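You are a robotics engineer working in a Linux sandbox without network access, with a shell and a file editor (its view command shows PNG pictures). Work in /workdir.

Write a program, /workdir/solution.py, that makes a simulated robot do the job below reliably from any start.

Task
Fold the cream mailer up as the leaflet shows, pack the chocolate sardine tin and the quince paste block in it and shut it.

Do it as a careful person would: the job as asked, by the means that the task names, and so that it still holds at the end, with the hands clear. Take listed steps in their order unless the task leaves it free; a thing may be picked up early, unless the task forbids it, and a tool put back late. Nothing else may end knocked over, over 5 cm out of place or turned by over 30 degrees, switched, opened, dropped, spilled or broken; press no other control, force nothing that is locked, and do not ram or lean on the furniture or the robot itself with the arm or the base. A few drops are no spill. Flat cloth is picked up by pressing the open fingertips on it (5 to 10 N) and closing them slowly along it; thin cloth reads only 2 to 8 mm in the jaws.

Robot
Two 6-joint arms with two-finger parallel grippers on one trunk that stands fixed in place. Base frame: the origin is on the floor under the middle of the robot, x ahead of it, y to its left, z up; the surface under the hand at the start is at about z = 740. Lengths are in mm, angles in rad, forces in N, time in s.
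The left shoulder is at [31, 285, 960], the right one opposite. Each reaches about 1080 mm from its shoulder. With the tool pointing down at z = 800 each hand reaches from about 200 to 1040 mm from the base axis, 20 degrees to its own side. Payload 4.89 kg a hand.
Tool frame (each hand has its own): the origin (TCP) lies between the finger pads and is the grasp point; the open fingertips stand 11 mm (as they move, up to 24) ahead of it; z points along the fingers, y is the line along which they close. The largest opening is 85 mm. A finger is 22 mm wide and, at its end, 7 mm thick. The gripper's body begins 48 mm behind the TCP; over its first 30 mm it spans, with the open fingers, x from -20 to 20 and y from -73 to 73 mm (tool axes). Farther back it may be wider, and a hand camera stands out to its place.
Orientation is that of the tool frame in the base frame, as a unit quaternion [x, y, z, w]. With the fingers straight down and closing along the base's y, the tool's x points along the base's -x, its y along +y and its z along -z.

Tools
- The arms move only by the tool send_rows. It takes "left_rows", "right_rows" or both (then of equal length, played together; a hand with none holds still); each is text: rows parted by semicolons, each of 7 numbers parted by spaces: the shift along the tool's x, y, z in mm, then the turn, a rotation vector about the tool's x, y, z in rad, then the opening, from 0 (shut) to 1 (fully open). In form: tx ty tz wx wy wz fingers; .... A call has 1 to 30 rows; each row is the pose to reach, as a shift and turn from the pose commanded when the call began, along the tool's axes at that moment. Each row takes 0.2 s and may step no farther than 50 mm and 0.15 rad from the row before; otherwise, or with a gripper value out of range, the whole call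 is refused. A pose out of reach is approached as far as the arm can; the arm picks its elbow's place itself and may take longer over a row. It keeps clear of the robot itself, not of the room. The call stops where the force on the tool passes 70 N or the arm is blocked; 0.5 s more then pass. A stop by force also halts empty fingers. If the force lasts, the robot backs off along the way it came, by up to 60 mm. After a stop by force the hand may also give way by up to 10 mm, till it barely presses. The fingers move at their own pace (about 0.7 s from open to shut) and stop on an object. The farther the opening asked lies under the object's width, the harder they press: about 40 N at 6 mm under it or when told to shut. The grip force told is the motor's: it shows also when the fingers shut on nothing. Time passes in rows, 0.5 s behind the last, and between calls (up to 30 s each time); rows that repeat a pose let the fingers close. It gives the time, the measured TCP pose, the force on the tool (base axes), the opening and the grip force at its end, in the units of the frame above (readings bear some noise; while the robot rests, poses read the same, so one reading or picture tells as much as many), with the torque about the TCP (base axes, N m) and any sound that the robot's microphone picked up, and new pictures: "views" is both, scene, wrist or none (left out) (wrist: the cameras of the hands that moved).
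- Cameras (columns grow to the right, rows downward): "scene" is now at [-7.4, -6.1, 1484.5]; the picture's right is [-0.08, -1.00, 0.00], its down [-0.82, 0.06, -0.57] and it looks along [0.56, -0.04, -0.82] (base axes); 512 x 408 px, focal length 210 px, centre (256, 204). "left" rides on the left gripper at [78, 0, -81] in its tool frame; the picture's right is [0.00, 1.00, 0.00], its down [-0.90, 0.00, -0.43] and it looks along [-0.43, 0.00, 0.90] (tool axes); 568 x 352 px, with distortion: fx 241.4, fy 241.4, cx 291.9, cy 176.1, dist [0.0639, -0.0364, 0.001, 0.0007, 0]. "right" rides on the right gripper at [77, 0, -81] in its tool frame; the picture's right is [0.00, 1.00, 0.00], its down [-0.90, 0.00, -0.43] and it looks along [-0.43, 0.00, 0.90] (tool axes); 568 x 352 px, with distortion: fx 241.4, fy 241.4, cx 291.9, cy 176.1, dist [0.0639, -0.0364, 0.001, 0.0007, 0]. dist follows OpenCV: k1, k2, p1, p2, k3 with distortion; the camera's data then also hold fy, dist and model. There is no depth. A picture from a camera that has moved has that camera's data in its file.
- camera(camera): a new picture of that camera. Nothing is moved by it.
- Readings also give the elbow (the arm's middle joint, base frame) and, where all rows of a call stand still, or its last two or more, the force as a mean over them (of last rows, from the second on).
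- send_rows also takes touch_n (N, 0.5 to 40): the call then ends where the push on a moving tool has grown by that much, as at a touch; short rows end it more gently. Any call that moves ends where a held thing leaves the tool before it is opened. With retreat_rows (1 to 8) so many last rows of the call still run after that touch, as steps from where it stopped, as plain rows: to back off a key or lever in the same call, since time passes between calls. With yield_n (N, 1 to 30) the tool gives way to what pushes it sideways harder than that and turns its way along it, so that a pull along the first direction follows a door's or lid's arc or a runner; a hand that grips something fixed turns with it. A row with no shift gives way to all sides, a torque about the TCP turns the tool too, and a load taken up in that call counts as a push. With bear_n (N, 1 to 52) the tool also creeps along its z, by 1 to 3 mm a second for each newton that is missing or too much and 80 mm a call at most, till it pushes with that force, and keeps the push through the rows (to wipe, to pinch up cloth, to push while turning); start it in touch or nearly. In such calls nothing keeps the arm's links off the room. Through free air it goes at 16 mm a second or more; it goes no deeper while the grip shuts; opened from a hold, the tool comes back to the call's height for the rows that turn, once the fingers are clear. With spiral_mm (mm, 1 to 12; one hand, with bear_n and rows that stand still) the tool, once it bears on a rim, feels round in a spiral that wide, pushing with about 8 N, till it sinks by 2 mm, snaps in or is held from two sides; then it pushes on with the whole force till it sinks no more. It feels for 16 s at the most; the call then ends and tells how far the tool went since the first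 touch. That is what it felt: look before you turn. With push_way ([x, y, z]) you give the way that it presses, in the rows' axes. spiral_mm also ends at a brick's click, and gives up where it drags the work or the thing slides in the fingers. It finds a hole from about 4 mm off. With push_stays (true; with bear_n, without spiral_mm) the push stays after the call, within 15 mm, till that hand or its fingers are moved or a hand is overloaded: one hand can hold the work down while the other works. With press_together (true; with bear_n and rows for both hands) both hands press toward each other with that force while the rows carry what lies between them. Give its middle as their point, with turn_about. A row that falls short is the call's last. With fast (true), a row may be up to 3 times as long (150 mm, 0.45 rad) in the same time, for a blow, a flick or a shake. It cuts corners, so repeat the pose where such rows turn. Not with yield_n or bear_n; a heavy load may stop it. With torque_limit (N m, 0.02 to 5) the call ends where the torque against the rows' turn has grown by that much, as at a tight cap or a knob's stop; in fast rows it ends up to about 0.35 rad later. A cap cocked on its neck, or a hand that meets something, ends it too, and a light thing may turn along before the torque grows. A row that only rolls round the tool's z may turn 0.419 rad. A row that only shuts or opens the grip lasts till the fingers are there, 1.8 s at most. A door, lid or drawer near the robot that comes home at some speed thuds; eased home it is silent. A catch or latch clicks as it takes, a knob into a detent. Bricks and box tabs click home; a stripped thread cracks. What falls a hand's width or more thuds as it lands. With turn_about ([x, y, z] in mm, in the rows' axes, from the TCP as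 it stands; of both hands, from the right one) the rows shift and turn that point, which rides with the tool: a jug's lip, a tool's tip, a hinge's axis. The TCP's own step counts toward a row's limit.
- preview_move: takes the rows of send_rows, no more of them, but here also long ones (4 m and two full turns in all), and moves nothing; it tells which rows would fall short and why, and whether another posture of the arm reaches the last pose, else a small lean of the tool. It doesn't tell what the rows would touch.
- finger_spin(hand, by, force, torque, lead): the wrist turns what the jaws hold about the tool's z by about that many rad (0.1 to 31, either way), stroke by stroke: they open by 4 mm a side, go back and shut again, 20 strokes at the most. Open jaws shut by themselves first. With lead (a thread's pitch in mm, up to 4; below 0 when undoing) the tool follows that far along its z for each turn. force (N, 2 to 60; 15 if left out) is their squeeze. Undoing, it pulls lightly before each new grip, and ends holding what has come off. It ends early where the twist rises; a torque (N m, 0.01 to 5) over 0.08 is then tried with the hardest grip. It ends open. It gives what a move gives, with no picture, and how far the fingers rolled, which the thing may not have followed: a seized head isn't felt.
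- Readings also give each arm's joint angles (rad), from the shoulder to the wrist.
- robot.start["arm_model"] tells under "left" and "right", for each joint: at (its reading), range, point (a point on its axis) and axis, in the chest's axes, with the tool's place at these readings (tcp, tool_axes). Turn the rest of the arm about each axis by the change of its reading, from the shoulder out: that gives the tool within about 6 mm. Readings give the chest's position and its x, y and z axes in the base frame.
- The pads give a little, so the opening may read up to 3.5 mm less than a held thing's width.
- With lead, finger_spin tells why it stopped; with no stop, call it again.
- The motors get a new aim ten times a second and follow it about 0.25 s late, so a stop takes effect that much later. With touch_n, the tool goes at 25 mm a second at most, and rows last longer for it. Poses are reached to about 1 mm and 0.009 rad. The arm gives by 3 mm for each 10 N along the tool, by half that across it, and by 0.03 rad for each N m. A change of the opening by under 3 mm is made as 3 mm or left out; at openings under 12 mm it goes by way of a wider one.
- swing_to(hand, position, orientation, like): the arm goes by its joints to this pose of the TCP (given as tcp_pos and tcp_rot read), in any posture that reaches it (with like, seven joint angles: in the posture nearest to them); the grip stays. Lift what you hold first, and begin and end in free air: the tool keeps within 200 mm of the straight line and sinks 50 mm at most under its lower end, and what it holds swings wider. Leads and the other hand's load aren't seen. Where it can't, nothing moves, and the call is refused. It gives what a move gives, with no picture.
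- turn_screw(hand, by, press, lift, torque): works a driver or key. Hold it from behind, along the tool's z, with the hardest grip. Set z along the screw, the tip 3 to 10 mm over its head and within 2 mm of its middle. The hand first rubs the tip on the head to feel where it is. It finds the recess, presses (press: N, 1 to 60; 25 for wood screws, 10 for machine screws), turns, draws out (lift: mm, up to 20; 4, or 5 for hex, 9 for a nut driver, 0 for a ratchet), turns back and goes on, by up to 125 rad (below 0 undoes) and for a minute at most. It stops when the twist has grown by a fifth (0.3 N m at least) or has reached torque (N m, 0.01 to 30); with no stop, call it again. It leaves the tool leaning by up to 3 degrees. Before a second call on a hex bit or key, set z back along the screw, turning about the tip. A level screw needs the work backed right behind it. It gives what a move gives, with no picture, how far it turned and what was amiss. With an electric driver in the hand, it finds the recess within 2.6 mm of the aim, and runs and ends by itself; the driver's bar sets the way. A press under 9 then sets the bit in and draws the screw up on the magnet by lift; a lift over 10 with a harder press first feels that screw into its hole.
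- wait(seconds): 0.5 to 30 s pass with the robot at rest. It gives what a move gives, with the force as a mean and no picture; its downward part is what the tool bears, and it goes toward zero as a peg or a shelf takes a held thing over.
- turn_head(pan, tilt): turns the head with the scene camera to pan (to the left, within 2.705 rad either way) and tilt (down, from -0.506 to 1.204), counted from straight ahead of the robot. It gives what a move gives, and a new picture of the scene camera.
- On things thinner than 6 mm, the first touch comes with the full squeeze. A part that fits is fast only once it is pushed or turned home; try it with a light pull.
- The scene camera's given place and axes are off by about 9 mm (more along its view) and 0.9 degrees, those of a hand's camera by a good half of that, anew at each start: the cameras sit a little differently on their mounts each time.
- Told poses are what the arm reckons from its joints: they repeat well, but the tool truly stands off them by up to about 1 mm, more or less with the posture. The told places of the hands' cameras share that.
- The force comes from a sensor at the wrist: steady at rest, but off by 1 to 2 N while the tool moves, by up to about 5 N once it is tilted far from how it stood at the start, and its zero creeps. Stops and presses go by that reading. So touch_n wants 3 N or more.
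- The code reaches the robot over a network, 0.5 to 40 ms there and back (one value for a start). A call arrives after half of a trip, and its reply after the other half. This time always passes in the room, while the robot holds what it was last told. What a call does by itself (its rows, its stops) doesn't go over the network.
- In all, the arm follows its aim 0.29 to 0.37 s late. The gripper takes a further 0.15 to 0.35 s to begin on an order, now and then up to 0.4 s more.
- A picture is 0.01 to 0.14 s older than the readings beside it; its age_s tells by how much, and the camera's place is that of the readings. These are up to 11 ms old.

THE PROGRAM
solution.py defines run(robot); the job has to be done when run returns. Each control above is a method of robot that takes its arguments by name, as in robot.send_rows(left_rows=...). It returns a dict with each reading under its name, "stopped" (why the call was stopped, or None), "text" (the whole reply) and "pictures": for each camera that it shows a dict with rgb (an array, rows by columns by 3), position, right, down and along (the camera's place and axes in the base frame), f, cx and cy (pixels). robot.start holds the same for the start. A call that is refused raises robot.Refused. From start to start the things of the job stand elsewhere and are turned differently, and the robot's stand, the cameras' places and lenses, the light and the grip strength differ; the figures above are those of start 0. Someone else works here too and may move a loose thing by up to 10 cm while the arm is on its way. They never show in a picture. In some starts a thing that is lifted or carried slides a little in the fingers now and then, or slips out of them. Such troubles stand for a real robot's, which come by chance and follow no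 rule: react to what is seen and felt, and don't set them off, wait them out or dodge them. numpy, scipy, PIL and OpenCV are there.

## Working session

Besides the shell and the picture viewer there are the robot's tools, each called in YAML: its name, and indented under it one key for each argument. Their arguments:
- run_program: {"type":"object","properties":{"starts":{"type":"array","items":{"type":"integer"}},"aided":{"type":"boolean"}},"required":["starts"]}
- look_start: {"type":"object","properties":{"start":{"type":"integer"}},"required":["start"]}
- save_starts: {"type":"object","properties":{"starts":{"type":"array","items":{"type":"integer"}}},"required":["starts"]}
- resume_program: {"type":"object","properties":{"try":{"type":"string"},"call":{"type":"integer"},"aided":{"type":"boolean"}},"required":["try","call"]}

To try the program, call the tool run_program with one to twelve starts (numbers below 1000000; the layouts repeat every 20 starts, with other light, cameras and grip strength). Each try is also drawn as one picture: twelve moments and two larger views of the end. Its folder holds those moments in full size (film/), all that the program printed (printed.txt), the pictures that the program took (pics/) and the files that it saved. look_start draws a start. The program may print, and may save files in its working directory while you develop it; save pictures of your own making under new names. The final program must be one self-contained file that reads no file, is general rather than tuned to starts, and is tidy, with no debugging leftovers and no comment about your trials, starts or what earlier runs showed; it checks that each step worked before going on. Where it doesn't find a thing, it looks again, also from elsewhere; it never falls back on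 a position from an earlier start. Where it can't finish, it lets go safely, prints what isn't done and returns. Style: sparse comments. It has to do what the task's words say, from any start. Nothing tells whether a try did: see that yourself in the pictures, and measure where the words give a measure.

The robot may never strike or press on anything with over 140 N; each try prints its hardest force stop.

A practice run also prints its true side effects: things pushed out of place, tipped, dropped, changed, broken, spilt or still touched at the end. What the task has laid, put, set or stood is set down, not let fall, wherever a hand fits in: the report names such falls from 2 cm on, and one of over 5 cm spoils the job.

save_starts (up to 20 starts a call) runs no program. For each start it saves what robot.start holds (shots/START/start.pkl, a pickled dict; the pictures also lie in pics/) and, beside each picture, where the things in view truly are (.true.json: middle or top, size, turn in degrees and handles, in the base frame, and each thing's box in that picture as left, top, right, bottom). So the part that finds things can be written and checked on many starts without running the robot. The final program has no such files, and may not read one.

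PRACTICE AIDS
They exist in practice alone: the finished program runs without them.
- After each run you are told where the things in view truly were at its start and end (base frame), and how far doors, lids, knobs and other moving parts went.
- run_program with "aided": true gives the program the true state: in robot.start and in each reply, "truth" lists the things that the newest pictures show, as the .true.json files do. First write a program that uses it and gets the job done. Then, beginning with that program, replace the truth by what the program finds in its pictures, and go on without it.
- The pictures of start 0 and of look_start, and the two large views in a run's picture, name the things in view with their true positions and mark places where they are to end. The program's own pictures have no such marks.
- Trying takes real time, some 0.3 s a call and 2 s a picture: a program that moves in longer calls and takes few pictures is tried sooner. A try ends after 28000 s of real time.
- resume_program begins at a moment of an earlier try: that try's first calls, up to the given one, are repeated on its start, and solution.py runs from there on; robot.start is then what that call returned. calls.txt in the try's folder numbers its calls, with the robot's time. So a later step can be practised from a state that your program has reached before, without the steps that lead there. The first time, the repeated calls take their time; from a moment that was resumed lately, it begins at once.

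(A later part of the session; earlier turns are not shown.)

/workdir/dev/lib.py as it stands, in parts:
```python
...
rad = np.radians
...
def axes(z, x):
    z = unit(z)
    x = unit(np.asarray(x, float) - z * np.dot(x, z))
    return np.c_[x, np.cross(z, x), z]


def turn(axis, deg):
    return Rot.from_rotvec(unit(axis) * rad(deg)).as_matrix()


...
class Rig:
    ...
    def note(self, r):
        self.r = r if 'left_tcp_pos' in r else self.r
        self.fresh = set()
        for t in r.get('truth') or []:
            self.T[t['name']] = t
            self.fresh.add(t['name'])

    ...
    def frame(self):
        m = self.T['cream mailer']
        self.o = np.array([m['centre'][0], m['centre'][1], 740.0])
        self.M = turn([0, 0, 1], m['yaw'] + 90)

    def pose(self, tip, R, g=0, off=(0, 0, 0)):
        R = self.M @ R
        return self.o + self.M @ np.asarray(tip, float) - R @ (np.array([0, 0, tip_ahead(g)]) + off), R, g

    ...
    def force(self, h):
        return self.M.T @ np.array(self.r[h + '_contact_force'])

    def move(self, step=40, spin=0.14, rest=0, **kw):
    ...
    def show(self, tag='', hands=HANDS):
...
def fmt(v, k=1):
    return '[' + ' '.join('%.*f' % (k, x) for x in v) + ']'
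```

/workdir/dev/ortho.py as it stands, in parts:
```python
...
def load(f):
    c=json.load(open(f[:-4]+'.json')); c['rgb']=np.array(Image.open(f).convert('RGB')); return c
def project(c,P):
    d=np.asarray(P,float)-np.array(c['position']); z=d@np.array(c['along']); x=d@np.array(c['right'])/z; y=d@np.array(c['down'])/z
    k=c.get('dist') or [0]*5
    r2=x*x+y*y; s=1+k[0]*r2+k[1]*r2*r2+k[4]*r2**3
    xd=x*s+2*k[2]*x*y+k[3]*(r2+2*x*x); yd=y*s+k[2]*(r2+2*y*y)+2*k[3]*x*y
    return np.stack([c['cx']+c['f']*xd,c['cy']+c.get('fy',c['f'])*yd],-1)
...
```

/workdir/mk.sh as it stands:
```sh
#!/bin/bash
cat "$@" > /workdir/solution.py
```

run_program:
  starts: [13]
  aided: true

```text
start 13: the program ran to its end; ended at 24 s after 15 calls; force stops 0; side effects: none; picture: runs/008_start13/film.png
truly, at the start (base frame, mm): cream mailer middle [391.0, 104.0, 741.0], turned -90.0 degrees; chocolate sardine tin middle [390.0, -251.0, 758.0], turned -11.0 degrees; cream mailer inside top [395.0, 104.0, 743.0], turned -90.0 degrees; quince paste block middle [380.0, -344.0, 758.0], turned -4.0 degrees; cream mailer lid middle [576.0, 104.0, 741.0], turned to -0.0 degrees (shut 90.0, open 0.0); order board middle [385.0, -297.0, 744.0], turned -7.0 degrees; cream mailer back wall middle [485.0, 104.0, 741.0], turned to -0.0 degrees (shut 90.0, open 0.0); cream mailer right lid wing middle [576.0, -4.0, 741.0], turned to 0.0 degrees (shut 90.0, open 0.0); cream mailer tuck flap middle [665.0, 103.0, 741.0], turned to -0.0 degrees (shut 90.0, open 0.0); cream mailer right back ear middle [483.0, -12.0, 741.0], turned to 0.0 degrees (shut 90.0, open 0.0); cream mailer left lid wing middle [577.0, 211.0, 741.0], turned to 0.0 degrees (shut 90.0,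 open 0.0); leaflet middle [811.0, 83.0, 873.0], turned -91.0 degrees; cream mailer left back ear middle [484.0, 220.0, 741.0], turned to 0.0 degrees (shut 90.0, open 0.0); cream mailer right outer wall middle [390.0, -24.0, 741.0], turned to -0.0 degrees (shut 90.0, open 0.0); cream mailer left outer wall middle [391.0, 232.0, 741.0], turned to -0.0 degrees (shut 90.0, open 0.0); cream mailer right wall top middle [390.0, -62.0, 741.0], turned to 0.0 degrees (shut 90.0, open 0.0)
truly, at the end (base frame, mm): cream mailer middle [391.0, 104.0, 741.0], turned -90.0 degrees; chocolate sardine tin middle [391.0, -250.0, 758.0], turned -11.0 degrees; cream mailer inside top [395.0, 104.0, 743.0], turned -90.0 degrees; quince paste block middle [384.0, -338.0, 758.0], turned -3.0 degrees; cream mailer left outer wall middle [391.0, 232.0, 741.0], turned to -0.0 degrees (shut 90.0, open 0.0); cream mailer right outer wall middle [390.0, -24.0, 741.0], turned to -0.0 degrees (shut 90.0, open 0.0); cream mailer left wall top middle [392.0, 270.0, 741.0], turned to 0.0 degrees (shut 90.0, open 0.0); cream mailer right wall top middle [390.0, -62.0, 741.0], turned to 0.0 degrees (shut 90.0, open 0.0); cream mailer left front ear middle [299.0, 221.0, 741.0], turned to -0.0 degrees (shut 90.0, open 0.0); cream mailer left back ear middle [484.0, 220.0, 741.0], turned to 0.0 degrees (shut 90.0, open 0.0); cream mailer front wall middle [298.0, 105.0, 741.0], turned to 0.0 degrees (shut 90.0, open 0.0); cream mailer right back ear middle [483.0, -12.0, 741.0], turned to 0.0 degrees (shut 90.0, open 0.0); cream mailer back wall middle [485.0, 104.0, 741.0], turned to -0.0 degrees (shut 90.0, open 0.0); cream mailer right front ear middle [298.0, -12.0, 741.0], turned to -0.0 degrees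 (shut 90.0, open 0.0); cream mailer right inner wall middle [390.0, -99.0, 741.0], turned to 0.0 degrees (shut 90.0, open 0.0); cream mailer left inner wall middle [392.0, 307.0, 741.0], turned to 0.0 degrees (shut 90.0, open 0.0)
truly, parts that move: cream mailer lid turns from 90 (shut) to 0 (open) degrees: -0 at the start, -0 to -0 on the way, -0 at the end; cream mailer back wall turns from 90 (shut) to 0 (open) degrees: -0 at the start, -0 to -0 on the way, -0 at the end; cream mailer right lid wing turns from 90 (shut) to 0 (open) degrees: 0 at the start, 0 to 0 on the way, 0 at the end; cream mailer tuck flap turns from 90 (shut) to 0 (open) degrees: -0 at the start, -0 to -0 on the way, -0 at the end; cream mailer right back ear turns from 90 (shut) to 0 (open) degrees: 0 at the start, 0 to 0 on the way, 0 at the end; cream mailer left lid wing turns from 90 (shut) to 0 (open) degrees: 0 at the start, 0 to 0 on the way, 0 at the end; cream mailer left back ear turns from 90 (shut) to 0 (open) degrees: 0 at the start, 0 to 0 on the way, 0 at the end; cream mailer right outer wall turns from 90 (shut) to 0 (open) degrees: -0 at the start, -0 to -0 on the way, -0 at the end
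#2  L[-0.2 59.7 149.8] F[-0.2 0.1 0.8] R[0.1 -120.3 210.0] F[2.4 -1.2 1.1] M[0 0 1] y-90 t0 
#4  L[-0.3 59.6 149.8] F[-0.3 -0.1 0.5] R[0.0 -120.3 210.0] F[2.4 -1.3 1.2] M[0 0 1] y-90 t0 
#6  L[-0.2 59.6 150.4] F[-0.3 0.2 0.5] R[0.0 -120.4 210.0] F[2.5 -1.3 1.3] M[0 0 1] y-90 t0 
#8  L[-0.2 59.7 150.5] F[-0.6 0.2 0.5] R[0.0 -120.3 210.0] F[2.3 -1.2 1.0] M[0 0 1] y-90 t0 
#10  L[-0.9 59.5 146.6] F[0.4 -0.1 0.0] R[1.4 -66.4 165.9] F[1.6 -0.7 0.5] M[0 0 1] y-90 t0 
#12  L[0.4 59.4 147.5] F[-0.2 -0.1 0.4] R[0.6 -58.3 168.8] F[1.4 -0.8 1.2] M[0 0 1] y-90 t0 
#14  L[0.1 59.7 157.2] F[-0.3 0.3 0.4] R[0.7 -53.5 170.6] F[2.1 -0.1 1.1] M[0 0 1] y-90 t0
```

```bash
cd /workdir; grep -n -i -E "short|stopped|clear|block" runs/008_start13/log.txt | cut -c1-300; python - <<'E'
import pickle,numpy as np,cv2,sys
sys.path.insert(0,'dev')
from ortho import project
from scipy.spatial.transform import Rotation as Rot
from PIL import Image
G=pickle.load(open('runs/008_start13/g.pkl','rb'))
ims=[]
for k,(p,q,c) in enumerate(G[:6]):
    R=Rot.from_quat(q).as_matrix(); s=3
    ax=0 if abs(R[0,0])>.7 else 1
    Z,U=np.meshgrid(np.arange(-150,40,1/s),np.arange(-100,100,1/s),indexing='ij')
    P=np.array(p)+U[...,None]*R[:,ax]+Z[...,None]*R[:,2]
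    uv=project(c,P).astype(np.float32)
    im=cv2.remap(c['rgb'],uv[...,0],uv[...,1],cv2.INTER_CUBIC)
    im=(255*(im/255.)**.5).astype(np.uint8)
    for z in range(-140,40,20): cv2.line(im,(0,(z+150)*s),(600,(z+150)*s),(255,0,0) if z==0 else (100,100,255)); cv2.putText(im,str(z),(0,(z+150)*s),0,.4,(255,255,0))
    for u in range(-100,100,20): cv2.line(im,((u+100)*s,0),((u+100)*s,600),(255,0,0) if u==0 else (100,100,255))
    ims.append(im)
Image.fromarray(np.vstack([np.hstack(ims[:3]),np.hstack(ims[3:])])).save('/tmp/a.png')
E
```

```text
150:stopped in row 5 (right hand): the arm was blocked (forearm on something outside); the commanded pose is now the measured one
177:stopped in row 6 (right hand): the arm was blocked (forearm on something outside); the commanded pose is now the measured one
204:stopped in row 5 (right hand): the arm was blocked (forearm on something outside); the commanded pose is now the measured oneTraceback (most recent call last):
  File "<stdin>", line 13, in <module>
  File "/workdir/dev/ortho.py", line 7, in project
    k=c.get('dist') or [0]*5
      ^^^^^^^^^^^^^^^^^^^^^^
ValueError: The truth value of an array with more than one element is ambiguous. Use a.any() or a.all()
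```

View /tmp/a.png

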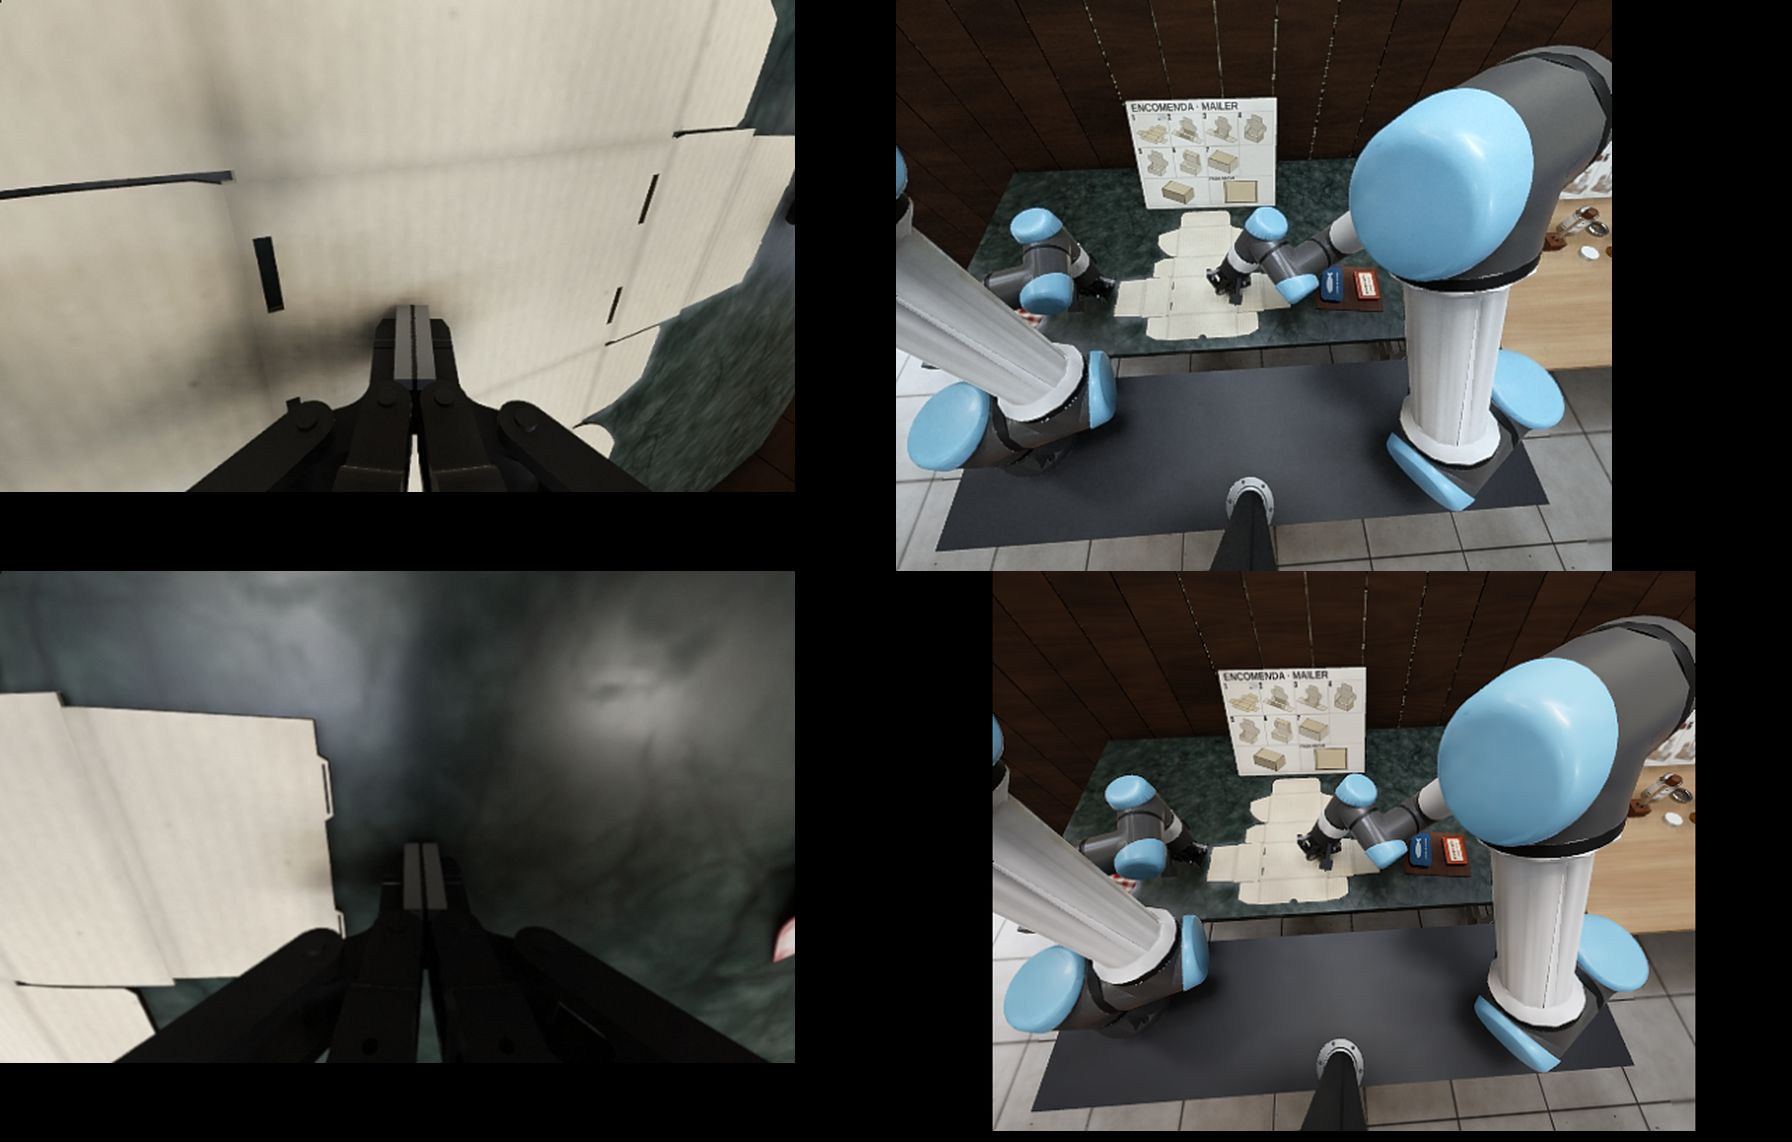

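```bash
cd /workdir; sed -i "s/k=c.get('dist') or \[0\]\*5/k=c.get('dist',[0]*5)/" dev/ortho.py; python - <<'E'
import pickle,numpy as np,cv2,sys
sys.path.insert(0,'dev')
from ortho import project
from scipy.spatial.transform import Rotation as Rot
from PIL import Image
G=pickle.load(open('runs/008_start13/g.pkl','rb'))
ims=[]
for k,(p,q,c) in enumerate([G[i] for i in (0,1,4,5)]):
    R=Rot.from_quat(q).as_matrix(); s=3
    ax=0 if abs(R[0,0])>.7 else 1
    Z,U=np.meshgrid(np.arange(-150,40,1/s),np.arange(-100,100,1/s),indexing='ij')
    P=np.array(p)+U[...,None]*R[:,ax]+Z[...,None]*R[:,2]
    uv=project(c,P).astype(np.float32)
    im=cv2.remap(c['rgb'],uv[...,0],uv[...,1],cv2.INTER_CUBIC)
    im=(255*(im/255.)**.5).astype(np.uint8)
    for z in range(-140,40,20): cv2.line(im,(0,(z+150)*s),(600,(z+150)*s),(255,0,0) if z==0 else (100,100,255)); cv2.putText(im,str(z),(0,(z+150)*s),0,.4,(255,255,0))
    for u in range(-100,100,20): cv2.line(im,((u+100)*s,0),((u+100)*s,600),(255,0,0) if u==0 else (100,100,255))
    ims.append(im)
Image.fromarray(np.vstack([np.hstack(ims[:2]),np.hstack(ims[2:])])).save('/tmp/a.png')
E
```

```text
(no output)
```

View /tmp/a.png

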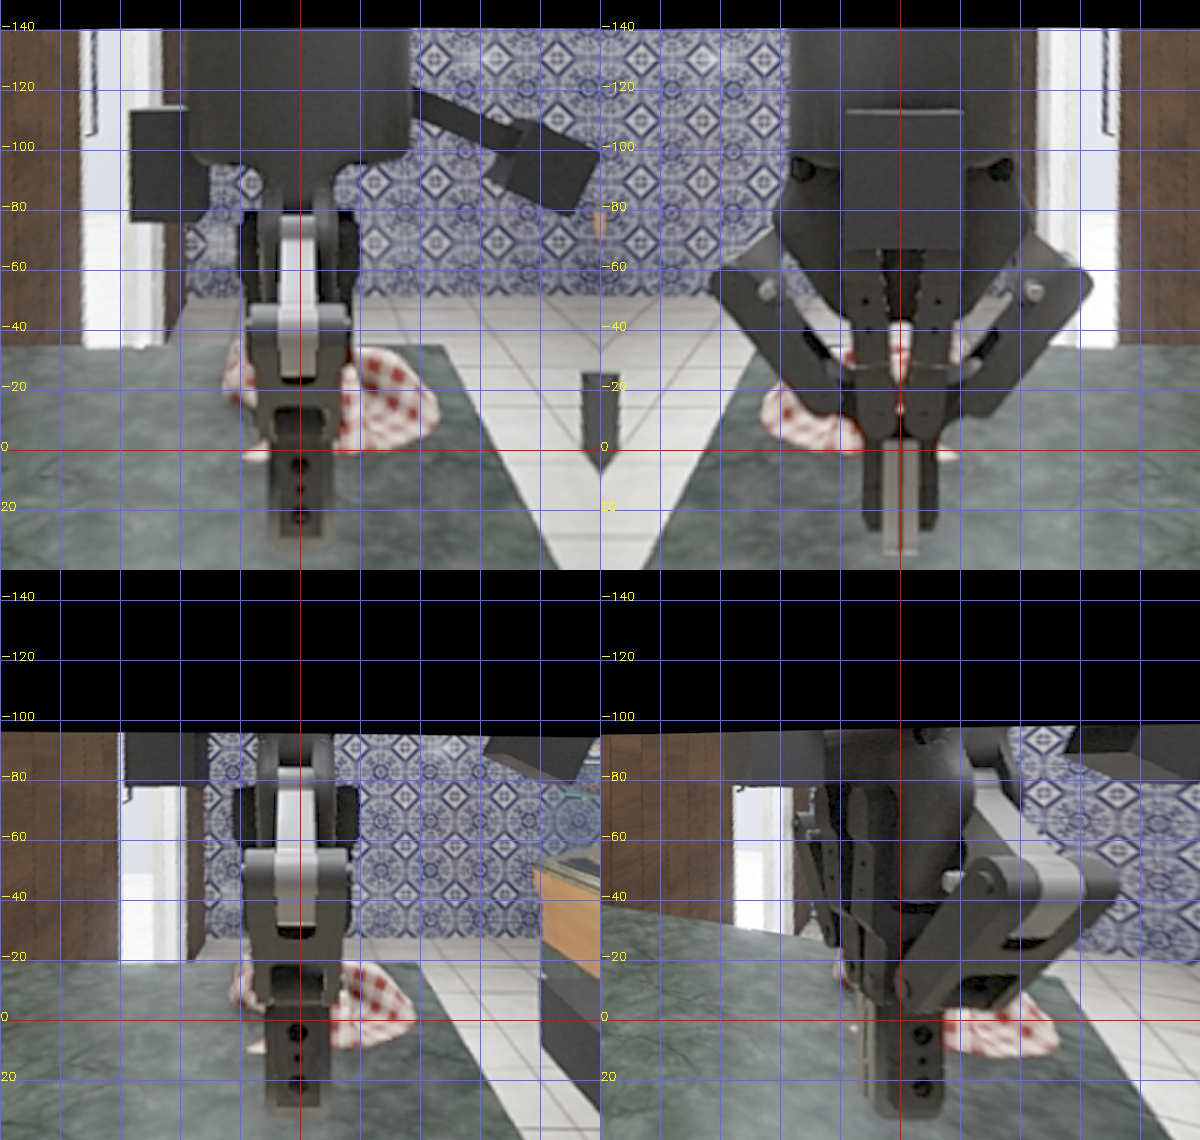

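```bash
cd /workdir; cat > dev/e2.py <<'E'

def run(robot):
    b = Rig(robot); b.frame()
    D = axes([0,0,-1],[-1,0,0])
    RH = turn([0,1,0],30) @ turn([1,0,0],15) @ D
    b.move(right=b.pose([45,20,80],RH), left=b.pose([-150,35,60],D), rest=2)
    b.move(right=b.pose([45,20,14],RH), left=b.pose([-150,35,8],D), rest=2, views='both'); b.show()
    b.move(right=b.pose([45,20,-5],RH), step=3, rest=2); b.show('hold')
    DY = turn([0,0,1],-90)@D
    def trial(name,R,g,off,pen,follow=0,z0=0.0):
        # off: contact edge in tool axes from the tip centre
        low=min((R@(np.array([sx*11,sy*(6.5+42.5*g),0])-off))[2] for sx in(-1,1) for sy in (-1,1))
        z=z0-low
        b.move(left=b.pose([-140,35,30],R,g,off),rest=3)
        b.move(left=b.pose([-136,35,z],R,g,off),rest=2)
        x=-130.
        while True:
            b.move(left=b.pose([x,35,z],R,g,off))
            if b.force('left')[0]<-2 or x>-120: break
            x+=1
        x+=pen
        out=[]
        for a in (0,2,4,6,8,10,12,14,17,20,24,28,32,36):
            r=-59-x
            b.move(left=b.pose([-59-r*np.cos(rad(a)),35,z+69*np.sin(rad(a))],turn([0,1,0],a*follow)@R,g,off),step=3)
            f=b.force('left'); now=b.T['cream mailer front wall']['now']
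            out.append('%d:%.1f(%.0f,%.1f)'%(a,now,f[0],f[2]))
            if now<a-6: break
        print(name,x,' '.join(out))
        b.move(left=b.pose([-150,35,40],R,g,off),rest=1); b.show()
    trial('x',D,0,np.array([-11,0,0]),2)
    trial('x away',turn([0,1,0],-4)@D,0,np.array([-11,0,0]),2)
    trial('x toward',turn([0,1,0],5)@D,0,np.array([-11,0,0]),2)
    trial('back',DY,0,np.array([0,6.5,0]),2)
    trial('pad',turn([0,1,0],-4)@DY,1,np.array([0,-42.5,0]),2)
E
./mk.sh dev/lib.py dev/e2.py
```

```text
(no output)
```

run_program:
  starts: [13]
  aided: true

```text
start 13: the program ran to its end; ended at 96 s after 89 calls; force stops 0; side effects: parcel is still touched; picture: runs/009_start13/film.png
truly, at the start (base frame, mm): cream mailer middle [391.0, 104.0, 741.0], turned -90.0 degrees; chocolate sardine tin middle [390.0, -251.0, 758.0], turned -11.0 degrees; cream mailer inside top [395.0, 104.0, 743.0], turned -90.0 degrees; quince paste block middle [380.0, -344.0, 758.0], turned -4.0 degrees; cream mailer lid middle [576.0, 104.0, 741.0], turned to -0.0 degrees (shut 90.0, open 0.0); order board middle [385.0, -297.0, 744.0], turned -7.0 degrees; cream mailer back wall middle [485.0, 104.0, 741.0], turned to -0.0 degrees (shut 90.0, open 0.0); cream mailer right lid wing middle [576.0, -4.0, 741.0], turned to 0.0 degrees (shut 90.0, open 0.0); cream mailer tuck flap middle [665.0, 103.0, 741.0], turned to -0.0 degrees (shut 90.0, open 0.0); cream mailer right back ear middle [483.0, -12.0, 741.0], turned to 0.0 degrees (shut 90.0, open 0.0); cream mailer left lid wing middle [577.0, 211.0, 741.0], turned to 0.0 degrees (shut 90.0, open 0.0); leaflet middle [811.0, 83.0, 873.0], turned -91.0 degrees; cream mailer left back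 ear middle [484.0, 220.0, 741.0], turned to 0.0 degrees (shut 90.0, open 0.0); cream mailer right outer wall middle [390.0, -24.0, 741.0], turned to -0.0 degrees (shut 90.0, open 0.0); cream mailer left outer wall middle [391.0, 232.0, 741.0], turned to -0.0 degrees (shut 90.0, open 0.0); cream mailer right wall top middle [390.0, -62.0, 741.0], turned to 0.0 degrees (shut 90.0, open 0.0)
truly, at the end (base frame, mm): cream mailer middle [394.0, 106.0, 742.0], turned -91.0 degrees; chocolate sardine tin middle [390.0, -251.0, 758.0], turned -11.0 degrees; cream mailer inside top [398.0, 106.0, 743.0], turned -91.0 degrees; quince paste block middle [380.0, -344.0, 758.0], turned -4.0 degrees; cream mailer back wall middle [488.0, 105.0, 741.0], turned to 0.0 degrees (shut 90.0, open 0.0); cream mailer front wall middle [301.0, 107.0, 742.0], turned to -0.0 degrees (shut 90.0, open 0.0); cream mailer left front ear middle [303.0, 223.0, 742.0], turned to -0.0 degrees (shut 90.0, open 0.0); cream mailer left back ear middle [487.0, 221.0, 742.0], turned to 0.0 degrees (shut 90.0, open 0.0); cream mailer left outer wall middle [395.0, 234.0, 742.0], turned to 0.1 degrees (shut 90.0, open 0.0); cream mailer lid middle [579.0, 104.0, 742.0], turned to 0.0 degrees (shut 90.0, open 0.0); cream mailer right back ear middle [485.0, -12.0, 742.0], turned to 0.0 degrees (shut 90.0, open 0.0); cream mailer right outer wall middle [393.0, -22.0, 742.0], turned to 0.1 degrees (shut 90.0, open 0.0); cream mailer right front ear middle [301.0, -10.0, 742.0], turned to 0.0 degrees (shut 90.0, open 0.0); cream mailer left lid wing middle [581.0, 212.0, 742.0], turned to 0.0 degrees (shut 90.0, open 0.0); cream mailer left wall top middle [396.0, 272.0, 742.0], turned to -0.1 degrees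 (shut 90.0, open 0.0); cream mailer right lid wing middle [578.0, -4.0, 742.0], turned to 0.0 degrees (shut 90.0, open 0.0)
truly, parts that move: cream mailer lid turns from 90 (shut) to 0 (open) degrees: -0 at the start, -0 to -0 on the way, 0 at the end; cream mailer back wall turns from 90 (shut) to 0 (open) degrees: -0 at the start, -0 to 2.4 on the way, 0 at the end; cream mailer right lid wing turns from 90 (shut) to 0 (open) degrees: 0 at the start, 0 to 0 on the way, 0 at the end; cream mailer tuck flap turns from 90 (shut) to 0 (open) degrees: -0 at the start, -0 to -0 on the way, -0 at the end; cream mailer right back ear turns from 90 (shut) to 0 (open) degrees: 0 at the start, 0 to 0 on the way, 0 at the end; cream mailer left lid wing turns from 90 (shut) to 0 (open) degrees: 0 at the start, 0 to 0 on the way, 0 at the end; cream mailer left back ear turns from 90 (shut) to 0 (open) degrees: 0 at the start, 0 to 0 on the way, 0 at the end; cream mailer right outer wall turns from 90 (shut) to 0 (open) degrees: -0 at the start, -0 to 0.4 on the way, 0.1 at the end
#2  L[-150.0 34.9 8.0] F[-0.1 0.2 0.6] R[45.5 19.9 13.9] F[-0.6 0.1 1.9] M[0 0 1] y-90 t0 
#3 hold L[-150.5 34.9 8.3] F[-0.3 0.0 0.7] R[45.7 19.7 8.2] F[-9.4 -5.9 36.6] M[0 0 2] y-90 t0 
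x -123.0 0:-0.0(-11,4.9) 2:1.0(-9,-0.4) 4:2.7(-9,-0.3) 6:3.5(-9,-0.3) 8:4.1(-9,-0.7) 10:4.5(-9,-0.2) 12:5.1(-10,0.5)
#19  L[-161.7 34.6 40.1] F[0.2 0.2 0.2] R[47.1 20.3 8.1] F[-5.3 -5.1 35.6] M[1 1 2] y-90 t0 
x away -123.0 0:-0.0(-8,4.2) 2:0.6(-8,-0.3) 4:2.5(-9,-0.7) 6:3.5(-8,-0.8) 8:4.5(-9,-0.5) 10:5.0(-10,-0.3) 12:5.5(-10,-0.4)
#35  L[-161.3 34.8 39.6] F[0.1 0.4 0.3] R[47.8 20.7 8.1] F[-4.6 -2.8 34.9] M[2 1 2] y-90 t0 
x toward -122.0 0:-0.0(-10,2.3) 2:1.0(-11,0.6) 4:3.0(-11,0.8) 6:4.4(-10,0.0) 8:4.8(-10,-0.2) 10:5.2(-10,-0.4) 12:5.6(-10,-0.1)
#52  L[-161.0 34.6 41.4] F[-0.6 0.1 0.2] R[48.4 20.7 7.9] F[-1.3 -2.2 34.0] M[2 1 2] y-91 t0 
back -121.0 0:0.1(-7,0.5) 2:1.3(-8,0.1) 4:3.1(-8,-0.4) 6:3.9(-8,-0.5) 8:4.5(-8,-0.8) 10:4.8(-7,-0.7) 12:5.1(-8,-0.2)
#70  L[-157.0 34.4 40.4] F[-0.9 0.1 0.1] R[48.7 20.8 7.9] F[-1.1 -1.5 33.5] M[3 2 2] y-91 t0 
pad -121.0 0:0.3(-8,0.4) 2:1.5(-9,-0.2) 4:3.4(-8,-0.5) 6:4.1(-8,-0.3) 8:4.7(-8,-0.5) 10:5.2(-8,-0.4) 12:6.4(-10,-0.5) 14:7.2(-11,0.3)
#89  L[-108.0 34.4 43.0] F[-0.7 0.1 -0.2] R[49.0 21.1 7.8] F[-0.2 -1.2 32.7] M[3 2 2] y-91 t0
```

```bash
cd /workdir; sed -i 's/\[45,20,/[5,20,/g; s/RH = turn(\[0,1,0\],30)/RH = turn([0,1,0],33)/' dev/e2.py
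./mk.sh dev/lib.py dev/e2.py
```

```text
(no output)
```

run_program:
  starts: [13]
  aided: true

```text
start 13: the program ran to its end; ended at 90 s after 79 calls; force stops 0; side effects: parcel is still touched; picture: runs/010_start13/film.png
truly, at the start (base frame, mm): cream mailer middle [391.0, 104.0, 741.0], turned -90.0 degrees; chocolate sardine tin middle [390.0, -251.0, 758.0], turned -11.0 degrees; cream mailer inside top [395.0, 104.0, 743.0], turned -90.0 degrees; quince paste block middle [380.0, -344.0, 758.0], turned -4.0 degrees; cream mailer lid middle [576.0, 104.0, 741.0], turned to -0.0 degrees (shut 90.0, open 0.0); order board middle [385.0, -297.0, 744.0], turned -7.0 degrees; cream mailer back wall middle [485.0, 104.0, 741.0], turned to -0.0 degrees (shut 90.0, open 0.0); cream mailer right lid wing middle [576.0, -4.0, 741.0], turned to 0.0 degrees (shut 90.0, open 0.0); cream mailer tuck flap middle [665.0, 103.0, 741.0], turned to -0.0 degrees (shut 90.0, open 0.0); cream mailer right back ear middle [483.0, -12.0, 741.0], turned to 0.0 degrees (shut 90.0, open 0.0); cream mailer left lid wing middle [577.0, 211.0, 741.0], turned to 0.0 degrees (shut 90.0, open 0.0); leaflet middle [811.0, 83.0, 873.0], turned -91.0 degrees; cream mailer left back ear middle [484.0, 220.0, 741.0], turned to 0.0 degrees (shut 90.0, open 0.0); cream mailer right outer wall middle [390.0, -24.0, 741.0], turned to -0.0 degrees (shut 90.0, open 0.0); cream mailer left outer wall middle [391.0, 232.0, 741.0], turned to -0.0 degrees (shut 90.0, open 0.0); cream mailer right wall top middle [390.0, -62.0, 741.0], turned to 0.0 degrees (shut 90.0, open 0.0)
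truly, at the end (base frame, mm): cream mailer middle [392.0, 105.0, 741.0], turned -90.0 degrees; chocolate sardine tin middle [390.0, -251.0, 758.0], turned -11.0 degrees; cream mailer inside top [396.0, 105.0, 743.0], turned -90.0 degrees; quince paste block middle [380.0, -344.0, 758.0], turned -4.0 degrees; cream mailer front wall middle [300.0, 106.0, 747.0], turned to 9.5 degrees (shut 90.0, open 0.0); cream mailer back wall middle [486.0, 104.0, 741.0], turned to 0.0 degrees (shut 90.0, open 0.0); cream mailer left front ear middle [301.0, 222.0, 747.0], turned to -0.0 degrees (shut 90.0, open 0.0); cream mailer left outer wall middle [393.0, 233.0, 742.0], turned to 0.0 degrees (shut 90.0, open 0.0); cream mailer left back ear middle [485.0, 221.0, 742.0], turned to 0.0 degrees (shut 90.0, open 0.0); cream mailer right outer wall middle [391.0, -23.0, 741.0], turned to 0.0 degrees (shut 90.0, open 0.0); cream mailer right back ear middle [484.0, -12.0, 742.0], turned to 0.0 degrees (shut 90.0, open 0.0); cream mailer left wall top middle [393.0, 271.0, 742.0], turned to -0.0 degrees (shut 90.0, open 0.0); cream mailer right front ear middle [300.0, -11.0, 747.0], turned to -0.0 degrees (shut 90.0, open 0.0); cream mailer lid middle [578.0, 104.0, 741.0], turned to -0.0 degrees (shut 90.0, open 0.0); cream mailer right wall top middle [391.0, -61.0, 742.0], turned to -0.0 degrees (shut 90.0, open 0.0); cream mailer left inner wall middle [394.0, 308.0, 742.0], turned to -0.0 degrees (shut 90.0, open 0.0)
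truly, parts that move: cream mailer lid turns from 90 (shut) to 0 (open) degrees: -0 at the start, -0 to -0 on the way, -0 at the end; cream mailer back wall turns from 90 (shut) to 0 (open) degrees: -0 at the start, -0 to -0 on the way, 0 at the end; cream mailer right lid wing turns from 90 (shut) to 0 (open) degrees: 0 at the start, 0 to 0 on the way, 0 at the end; cream mailer tuck flap turns from 90 (shut) to 0 (open) degrees: -0 at the start, -0 to -0 on the way, -0 at the end; cream mailer right back ear turns from 90 (shut) to 0 (open) degrees: 0 at the start, 0 to 0 on the way, 0 at the end; cream mailer left lid wing turns from 90 (shut) to 0 (open) degrees: 0 at the start, 0 to 0 on the way, 0 at the end; cream mailer left back ear turns from 90 (shut) to 0 (open) degrees: 0 at the start, 0 to 0 on the way, 0 at the end; cream mailer right outer wall turns from 90 (shut) to 0 (open) degrees: -0 at the start, -0 to -0 on the way, 0 at the end
#2  L[-150.4 34.6 8.4] F[-0.3 -0.1 0.7] R[5.4 20.1 14.2] F[-0.5 0.1 2.1] M[0 0 1] y-90 t0 
#3 hold L[-151.0 34.6 8.5] F[-0.6 0.1 0.6] R[5.4 20.0 8.5] F[-9.4 -5.3 37.9] M[0 0 1] y-90 t0 
x -125.0 0:0.0(-7,1.9) 2:1.1(-7,-0.1) 4:3.0(-7,-0.8) 6:5.0(-7,-1.1) 8:6.8(-6,-1.1) 10:8.5(-7,-1.6) 12:10.8(-6,-1.4) 14:12.5(-9,-1.4) 17:0.1(-0,0.2)
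#19  L[-161.2 34.9 39.8] F[-0.1 0.3 0.4] R[6.3 20.4 8.6] F[-6.8 -5.8 37.8] M[1 1 1] y-90 t0 
x away -124.0 0:-0.0(-7,1.3) 2:1.2(-7,-0.7) 4:3.1(-7,-0.5) 6:4.9(-7,-1.4) 8:6.9(-8,-1.5) 10:8.7(-7,-1.0) 12:10.3(-10,-1.1) 14:13.0(-10,-1.4) 17:15.2(-10,-1.5) 20:0.1(0,-0.5)
#37  L[-161.0 34.7 38.8] F[-0.1 0.5 0.3] R[6.6 20.6 8.6] F[-6.7 -4.5 37.4] M[1 1 1] y-90 t0 
x toward -127.0 0:0.1(-0,2.9) 2:1.4(-1,-0.1) 4:1.8(1,0.4) 6:1.8(0,0.3) 8:1.8(-0,0.7)
#47  L[-160.9 34.4 40.5] F[-0.2 -0.1 1.0] R[6.7 20.7 8.6] F[-5.3 -4.9 37.4] M[1 1 1] y-90 t0 fw=2
back -128.0 0:1.8(-0,3.4) 2:1.8(-0,0.1) 4:1.8(-1,0.4) 6:1.8(-0,0.1) 8:1.8(-0,0.0)
#56  L[-156.4 35.0 39.8] F[-0.2 0.1 0.4] R[6.8 20.8 8.6] F[-5.2 -4.7 36.8] M[1 1 1] y-90 t0 fw=2
pad -123.0 0:1.4(-8,0.4) 2:2.9(-8,-0.7) 4:5.0(-8,-0.6) 6:6.9(-8,-0.4) 8:8.8(-7,-0.7) 10:10.6(-7,-1.2) 12:12.6(-7,-1.6) 14:14.6(-7,-1.9) 17:17.5(-7,-1.8) 20:19.9(-8,-1.0) 24:24.1(-7,-1.3) 28:27.5(-6,-0.8) 32:30.5(-6,-0.2) 36:9.5(-1,-0.1)
#79  L[-107.8 34.5 42.6] F[-0.5 0.3 0.0] R[7.4 21.0 8.6] F[-4.6 -3.8 36.2] M[1 1 1] y-90 t0 fw=10
```

```bash
cd /workdir; cat > dev/e2.py <<'E'

def run(robot):
    b = Rig(robot); b.frame()
    D = axes([0,0,-1],[-1,0,0])
    RH = turn([0,1,0],35) @ turn([1,0,0],15) @ D
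    b.move(right=b.pose([20,20,80],RH), left=b.pose([-150,35,60],D), rest=2)
    b.move(right=b.pose([20,20,15],RH), left=b.pose([-150,35,8],D), rest=2, views='both'); b.show()
    b.move(right=b.pose([20,20,-4],RH), step=3, rest=2); b.show('hold')
    DY = turn([0,0,1],-90)@D
    def trial(name,R,g,off,pen,follow=0,z0=0.0):
        low=min((R@(np.array([sx*11,sy*(6.5+42.5*g),0])-off))[2] for sx in(-1,1) for sy in (-1,1))
        z=z0-low
        b.move(left=b.pose([-140,35,30],R,g,off),rest=3)
        b.move(left=b.pose([-133,35,z],R,g,off),rest=2)
        x=-128+pen
        out=[]
        for a in (0,4,8,12,16,20,24,28,32,36,40):
            r=-59-x
            b.move(left=b.pose([-59-r*np.cos(rad(a)),35,z+r*np.sin(rad(a))],turn([0,1,0],a*follow)@R,g,off),step=3)
            f=b.force('left'); now=b.T['cream mailer front wall']['now']
            out.append('%d:%.1f(%.0f,%.1f)'%(a,now,f[0],f[2]))
            if now<a-8: break
        print(name,x,' '.join(out))
        b.move(left=b.pose([-150,35,60],R,g,off),rest=1); b.show()
    trial('pad',turn([0,1,0],-4)@DY,1,np.array([0,-42.5,0]),4)
    R=turn([0,1,0],-25)@D; off=np.array([-11,0,0])
    b.move(left=b.pose([-150,35,60],R,0,off),rest=3)
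    def at(a,r,d=0): return b.pose([-59-r*np.cos(rad(a))-d*np.sin(rad(a)),35,1.5+r*np.sin(rad(a))-d*np.cos(rad(a))],R,0,off)
    b.move(left=b.pose([-140,35,10.5],R,0,off),rest=1); b.show()
    cur=b.T['cream mailer front wall']['now']
    if cur<8: return
    b.move(left=[at(10,69,1.5),at(20,66,1.5),at(30,62,1.5)],step=4); b.show()
    a0=30
    for a in (45,60,75,90,105,120,135):
        b.move(left=[at(q,58,1.5) for q in range(a0,a+1,5)],step=8,rest=1); b.show('to %d'%a,['left'])
        a0=a-45 if a>70 else a-30
        b.move(left=[at(q,58,1.5) for q in range(a,a0-1,-5)],step=8,rest=1); b.show('  rel',['left'])
    for k in range(3):
        b.note(robot.wait(seconds=10)); b.show('wait',[])
E
./mk.sh dev/lib.py dev/e2.py
```

```text
(no output)
```

run_program:
  starts: [13]
  aided: true

```text
start 13: the program ran to its end; ended at 24 s after 12 calls; force stops 0; side effects: parcel is still touched; picture: runs/011_start13/film.png
truly, at the start (base frame, mm): cream mailer middle [391.0, 104.0, 741.0], turned -90.0 degrees; chocolate sardine tin middle [390.0, -251.0, 758.0], turned -11.0 degrees; cream mailer inside top [395.0, 104.0, 743.0], turned -90.0 degrees; quince paste block middle [380.0, -344.0, 758.0], turned -4.0 degrees; cream mailer lid middle [576.0, 104.0, 741.0], turned to -0.0 degrees (shut 90.0, open 0.0); order board middle [385.0, -297.0, 744.0], turned -7.0 degrees; cream mailer back wall middle [485.0, 104.0, 741.0], turned to -0.0 degrees (shut 90.0, open 0.0); cream mailer right lid wing middle [576.0, -4.0, 741.0], turned to 0.0 degrees (shut 90.0, open 0.0); cream mailer tuck flap middle [665.0, 103.0, 741.0], turned to -0.0 degrees (shut 90.0, open 0.0); cream mailer right back ear middle [483.0, -12.0, 741.0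], turned to 0.0 degrees (shut 90.0, open 0.0); cream mailer left lid wing middle [577.0, 211.0, 741.0], turned to 0.0 degrees (shut 90.0, open 0.0); leaflet middle [811.0, 83.0, 873.0], turned -91.0 degrees; cream mailer left back ear middle [484.0, 220.0, 741.0], turned to 0.0 degrees (shut 90.0, open 0.0); cream mailer right outer wall middle [390.0, -24.0, 741.0], turned to -0.0 degrees (shut 90.0, open 0.0); cream mailer left outer wall middle [391.0, 232.0, 741.0], turned to -0.0 degrees (shut 90.0, open 0.0); cream mailer right wall top middle [390.0, -62.0, 741.0], turned to 0.0 degrees (shut 90.0, open 0.0)
truly, at the end (base frame, mm): cream mailer middle [391.0, 104.0, 741.0], turned -90.0 degrees; chocolate sardine tin middle [390.0, -251.0, 758.0], turned -11.0 degrees; cream mailer inside top [395.0, 104.0, 743.0], turned -90.0 degrees; quince paste block middle [380.0, -344.0, 758.0], turned -4.0 degrees; cream mailer back wall middle [485.0, 104.0, 741.0], turned to 0.0 degrees (shut 90.0, open 0.0); cream mailer front wall middle [298.0, 105.0, 741.0], turned to -0.0 degrees (shut 90.0, open 0.0); cream mailer left front ear middle [299.0, 221.0, 742.0], turned to 0.0 degrees (shut 90.0, open 0.0); cream mailer left back ear middle [484.0, 220.0, 741.0], turned to 0.0 degrees (shut 90.0, open 0.0); cream mailer left outer wall middle [392.0, 232.0, 741.0], turned to 0.0 degrees (shut 90.0, open 0.0); cream mailer right back ear middle [483.0, -12.0, 742.0], turned to 0.0 degrees (shut 90.0, open 0.0); cream mailer right outer wall middle [391.0, -24.0, 741.0], turned to 0.0 degrees (shut 90.0, open 0.0); cream mailer lid middle [577.0, 104.0, 741.0], turned to -0.0 degrees (shut 90.0, open 0.0); cream mailer left wall top middle [392.0, 270.0, 742.0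], turned to -0.0 degrees (shut 90.0, open 0.0); cream mailer right front ear middle [299.0, -12.0, 742.0], turned to 0.0 degrees (shut 90.0, open 0.0); cream mailer left lid wing middle [577.0, 212.0, 741.0], turned to 0.0 degrees (shut 90.0, open 0.0); cream mailer right wall top middle [391.0, -61.0, 742.0], turned to -0.0 degrees (shut 90.0, open 0.0)
truly, parts that move: cream mailer lid turns from 90 (shut) to 0 (open) degrees: -0 at the start, -0 to -0 on the way, -0 at the end; cream mailer back wall turns from 90 (shut) to 0 (open) degrees: -0 at the start, -0 to -0 on the way, 0 at the end; cream mailer right lid wing turns from 90 (shut) to 0 (open) degrees: 0 at the start, 0 to 0 on the way, 0 at the end; cream mailer tuck flap turns from 90 (shut) to 0 (open) degrees: -0 at the start, -0 to -0 on the way, -0 at the end; cream mailer right back ear turns from 90 (shut) to 0 (open) degrees: 0 at the start, 0 to 0 on the way, 0 at the end; cream mailer left lid wing turns from 90 (shut) to 0 (open) degrees: 0 at the start, 0 to 0 on the way, 0 at the end; cream mailer left back ear turns from 90 (shut) to 0 (open) degrees: 0 at the start, 0 to 0 on the way, 0 at the end; cream mailer right outer wall turns from 90 (shut) to 0 (open) degrees: -0 at the start, -0 to -0 on the way, 0 at the end
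#2  L[-150.5 35.2 7.8] F[-0.3 0.1 0.9] R[20.4 19.9 15.6] F[-0.7 -0.4 2.2] M[0 0 1] y-90 t0 
#3 hold L[-151.0 35.1 8.1] F[-0.1 0.0 0.6] R[20.8 19.9 9.0] F[-9.8 -4.9 39.0] M[0 0 1] y-90 t0 
pad -124 0:-0.0(-5,6.4) 4:-0.0(-0,-0.6) 8:-0.0(0,-0.1) 12:-0.0(-0,0.1)
#10  L[-108.2 34.8 63.2] F[0.0 -0.3 -0.1] R[21.0 20.0 9.0] F[-8.8 -4.7 38.7] M[0 0 1] y-90 t0 
#12  L[-150.8 34.9 6.0] F[-0.3 0.6 -0.6] R[21.1 20.1 9.0] F[-9.0 -4.2 38.5] M[0 0 1] y-90 t0
```

```bash
cd /workdir; cat > lg.py <<'E'
import sys,re
t=open(sys.argv[1]).read().split('--- call ')[1:]
h=sys.argv[2]; a,b=int(sys.argv[3]),int(sys.argv[4])
for c in t:
    n=int(c.split()[0])
    if a<=n<=b:
        g=lambda k:(re.search(h+'_'+k+': (.*)',c) or [0,''])[1]
        print(n,g('tcp_pos'),g('tcp_rot'),g('contact_force'),g('opening'),g('grip_force'),' | '.join(l[:150] for l in c.split('\n')[1:] if l and not re.match(r'(left|right|time|chest|head)',l)))
E
python lg.py runs/011_start13/log.txt left 3 9; python lg.py runs/010_start13/log.txt left 57 68
```

```text
3 [240.0, 139.1, 771.9] [-0.001, 1.0, -0.001, 0.0] [-0.1, 0.0, 0.6] 0.0 26.1 
4 [291.6, 138.3, 784.5] [0.706, 0.707, 0.025, 0.025] [-0.5, 0.2, 0.2] 85.1 0.0 
5 [299.0, 138.7, 754.4] [0.706, 0.707, 0.025, 0.025] [-0.4, 0.1, 0.7] 85.1 0.1 
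6 [306.6, 138.6, 755.7] [0.706, 0.707, 0.023, 0.023] [-4.7, 0.9, 6.4] 85.7 0.1 
7 [308.1, 139.1, 758.7] [0.706, 0.707, 0.025, 0.025] [-0.3, 0.1, -0.6] 85.1 0.0 
8 [308.6, 138.9, 763.2] [0.706, 0.707, 0.026, 0.026] [0.1, 0.5, -0.1] 85.1 0.0 
9 [309.1, 138.6, 768.3] [0.706, 0.707, 0.025, 0.025] [-0.1, 0.6, 0.1] 85.1 0.0 
57 [292.5, 138.8, 783.6] [0.706, 0.707, 0.026, 0.026] [-0.3, 0.8, -0.1] 85.1 0.0 
58 [296.2, 138.7, 754.4] [0.706, 0.707, 0.026, 0.026] [0.5, 0.2, 0.2] 85.1 0.0 
59 [302.4, 138.8, 754.2] [0.706, 0.707, 0.025, 0.025] [-0.8, 0.2, -0.5] 85.1 0.1 
60 [303.2, 138.1, 754.4] [0.706, 0.707, 0.026, 0.026] [-0.6, 0.4, -0.1] 85.1 0.0 
61 [304.1, 138.9, 754.6] [0.706, 0.707, 0.026, 0.026] [-0.6, 0.3, -0.2] 85.1 0.0 
62 [305.1, 138.4, 754.5] [0.706, 0.707, 0.026, 0.026] [-0.6, 0.2, 0.2] 85.1 0.0 
63 [306.4, 138.3, 754.6] [0.706, 0.707, 0.026, 0.026] [-1.3, 0.4, 0.6] 85.1 0.2 
64 [306.5, 138.7, 754.1] [0.705, 0.708, 0.025, 0.025] [-2.4, -1.5, 0.7] 85.1 0.1 
65 [307.0, 138.7, 753.9] [0.707, 0.707, 0.023, 0.024] [-8.1, 0.7, 0.4] 85.1 0.2 
66 [306.9, 138.7, 755.6] [0.707, 0.707, 0.023, 0.024] [-8.1, 0.7, -0.7] 85.1 0.7 
67 [307.1, 138.6, 758.2] [0.707, 0.707, 0.024, 0.023] [-7.7, 0.3, -0.6] 85.1 1.0 
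68 [307.4, 138.6, 760.5] [0.707, 0.707, 0.024, 0.023] [-7.7, 0.0, -0.4] 85.1 0.4 
```

```bash
cd /workdir; cat > dev/e2.py <<'E'

def run(robot):
    b = Rig(robot); b.frame()
    D = axes([0,0,-1],[-1,0,0])
    RH = turn([0,1,0],35) @ turn([1,0,0],15) @ D
    b.move(right=b.pose([20,20,80],RH), left=b.pose([-150,35,60],D), rest=2)
    b.move(right=b.pose([20,20,15],RH), left=b.pose([-150,35,8],D), rest=2, views='both'); b.show()
    b.move(right=b.pose([20,20,-4],RH), step=3, rest=2); b.show('hold')
    DY = turn([0,0,1],-90)@D
    FW=lambda:b.T['cream mailer front wall']['now']
    def trial(name,R,g,off,pen,follow=0,z0=0.0,top=40,back=True):
        low=min((R@(np.array([sx*11,sy*(6.5+42.5*g),0])-off))[2] for sx in(-1,1) for sy in (-1,1))
        z=z0-low
        b.move(left=b.pose([-135,35,30],R,g,off),rest=3)
        b.move(left=b.pose([-131,35,z+3],R,g,off),rest=1)
        b.move(left=b.pose([-131,35,z],R,g,off),rest=1)
        out=[fmt(b.force('left'))]
        x=-128+pen+(b.T['cream mailer']['centre'][0]-391)
        r=-59-x
        at=lambda a:b.pose([-59-r*np.cos(rad(a)),35,z+r*np.sin(rad(a))],turn([0,1,0],a*follow)@R,g,off)
        b.move(left=at(0),step=1)
        for a in (0,3,6,9,12,16,20,24,28,32,36,40):
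            if a>top: break
            b.move(left=at(a),step=3)
            f=b.force('left'); now=FW()
            out.append('%d:%.1f(%.0f,%.1f)'%(a,now,f[0],f[2]))
            if now<a-8: break
        else: a=40
        if back and now>a-12:
            b.move(left=[at(q) for q in range(int(now),3,-2)],step=2)
            b.move(left=b.pose([-133,35,z+3],R,g,off),step=2)
        print(name,x,' '.join(out))
        b.move(left=b.pose([-140,35,30],R,g,off),rest=1); b.show('',['left'])
    P=np.array([0,-42.5,0]); X=np.array([-11,0,0])
    trial('x',D,0,X,4.5,z0=-1,top=12)
    trial('x',turn([0,1,0],-4)@D,0,X,4.5,z0=-1)
    trial('pad',turn([0,1,0],-4)@DY,1,P,4.5,z0=-1)
    R=turn([0,1,0],-25)@D; off=np.array([-11,0,0])
    b.move(left=b.pose([-150,35,60],R,0,off),rest=3)
    def at(a,r,d=0): return b.pose([-59-r*np.cos(rad(a))-d*np.sin(rad(a)),35,1.5+r*np.sin(rad(a))-d*np.cos(rad(a))],R,0,off)
    b.move(left=b.pose([-140,35,10.5],R,0,off),rest=1); b.show()
    if FW()<8: return
    b.move(left=[at(10,69,1.5),at(20,66,1.5),at(30,62,1.5)],step=4); b.show()
    a0=30
    for a in (45,60,75,90,105,120,135):
        b.move(left=[at(q,58,1.5) for q in range(a0,a+1,5)],step=8,rest=1); b.show('to %d'%a,['left'])
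        a0=a-45 if a>70 else a-30
        b.move(left=[at(q,58,1.5) for q in range(a,a0-1,-5)],step=8,rest=1); b.show('  rel',['left'])
    for k in range(3):
        b.note(robot.wait(seconds=10)); b.show('wait',[])
E
./mk.sh dev/lib.py dev/e2.py
```

```text
(no output)
```

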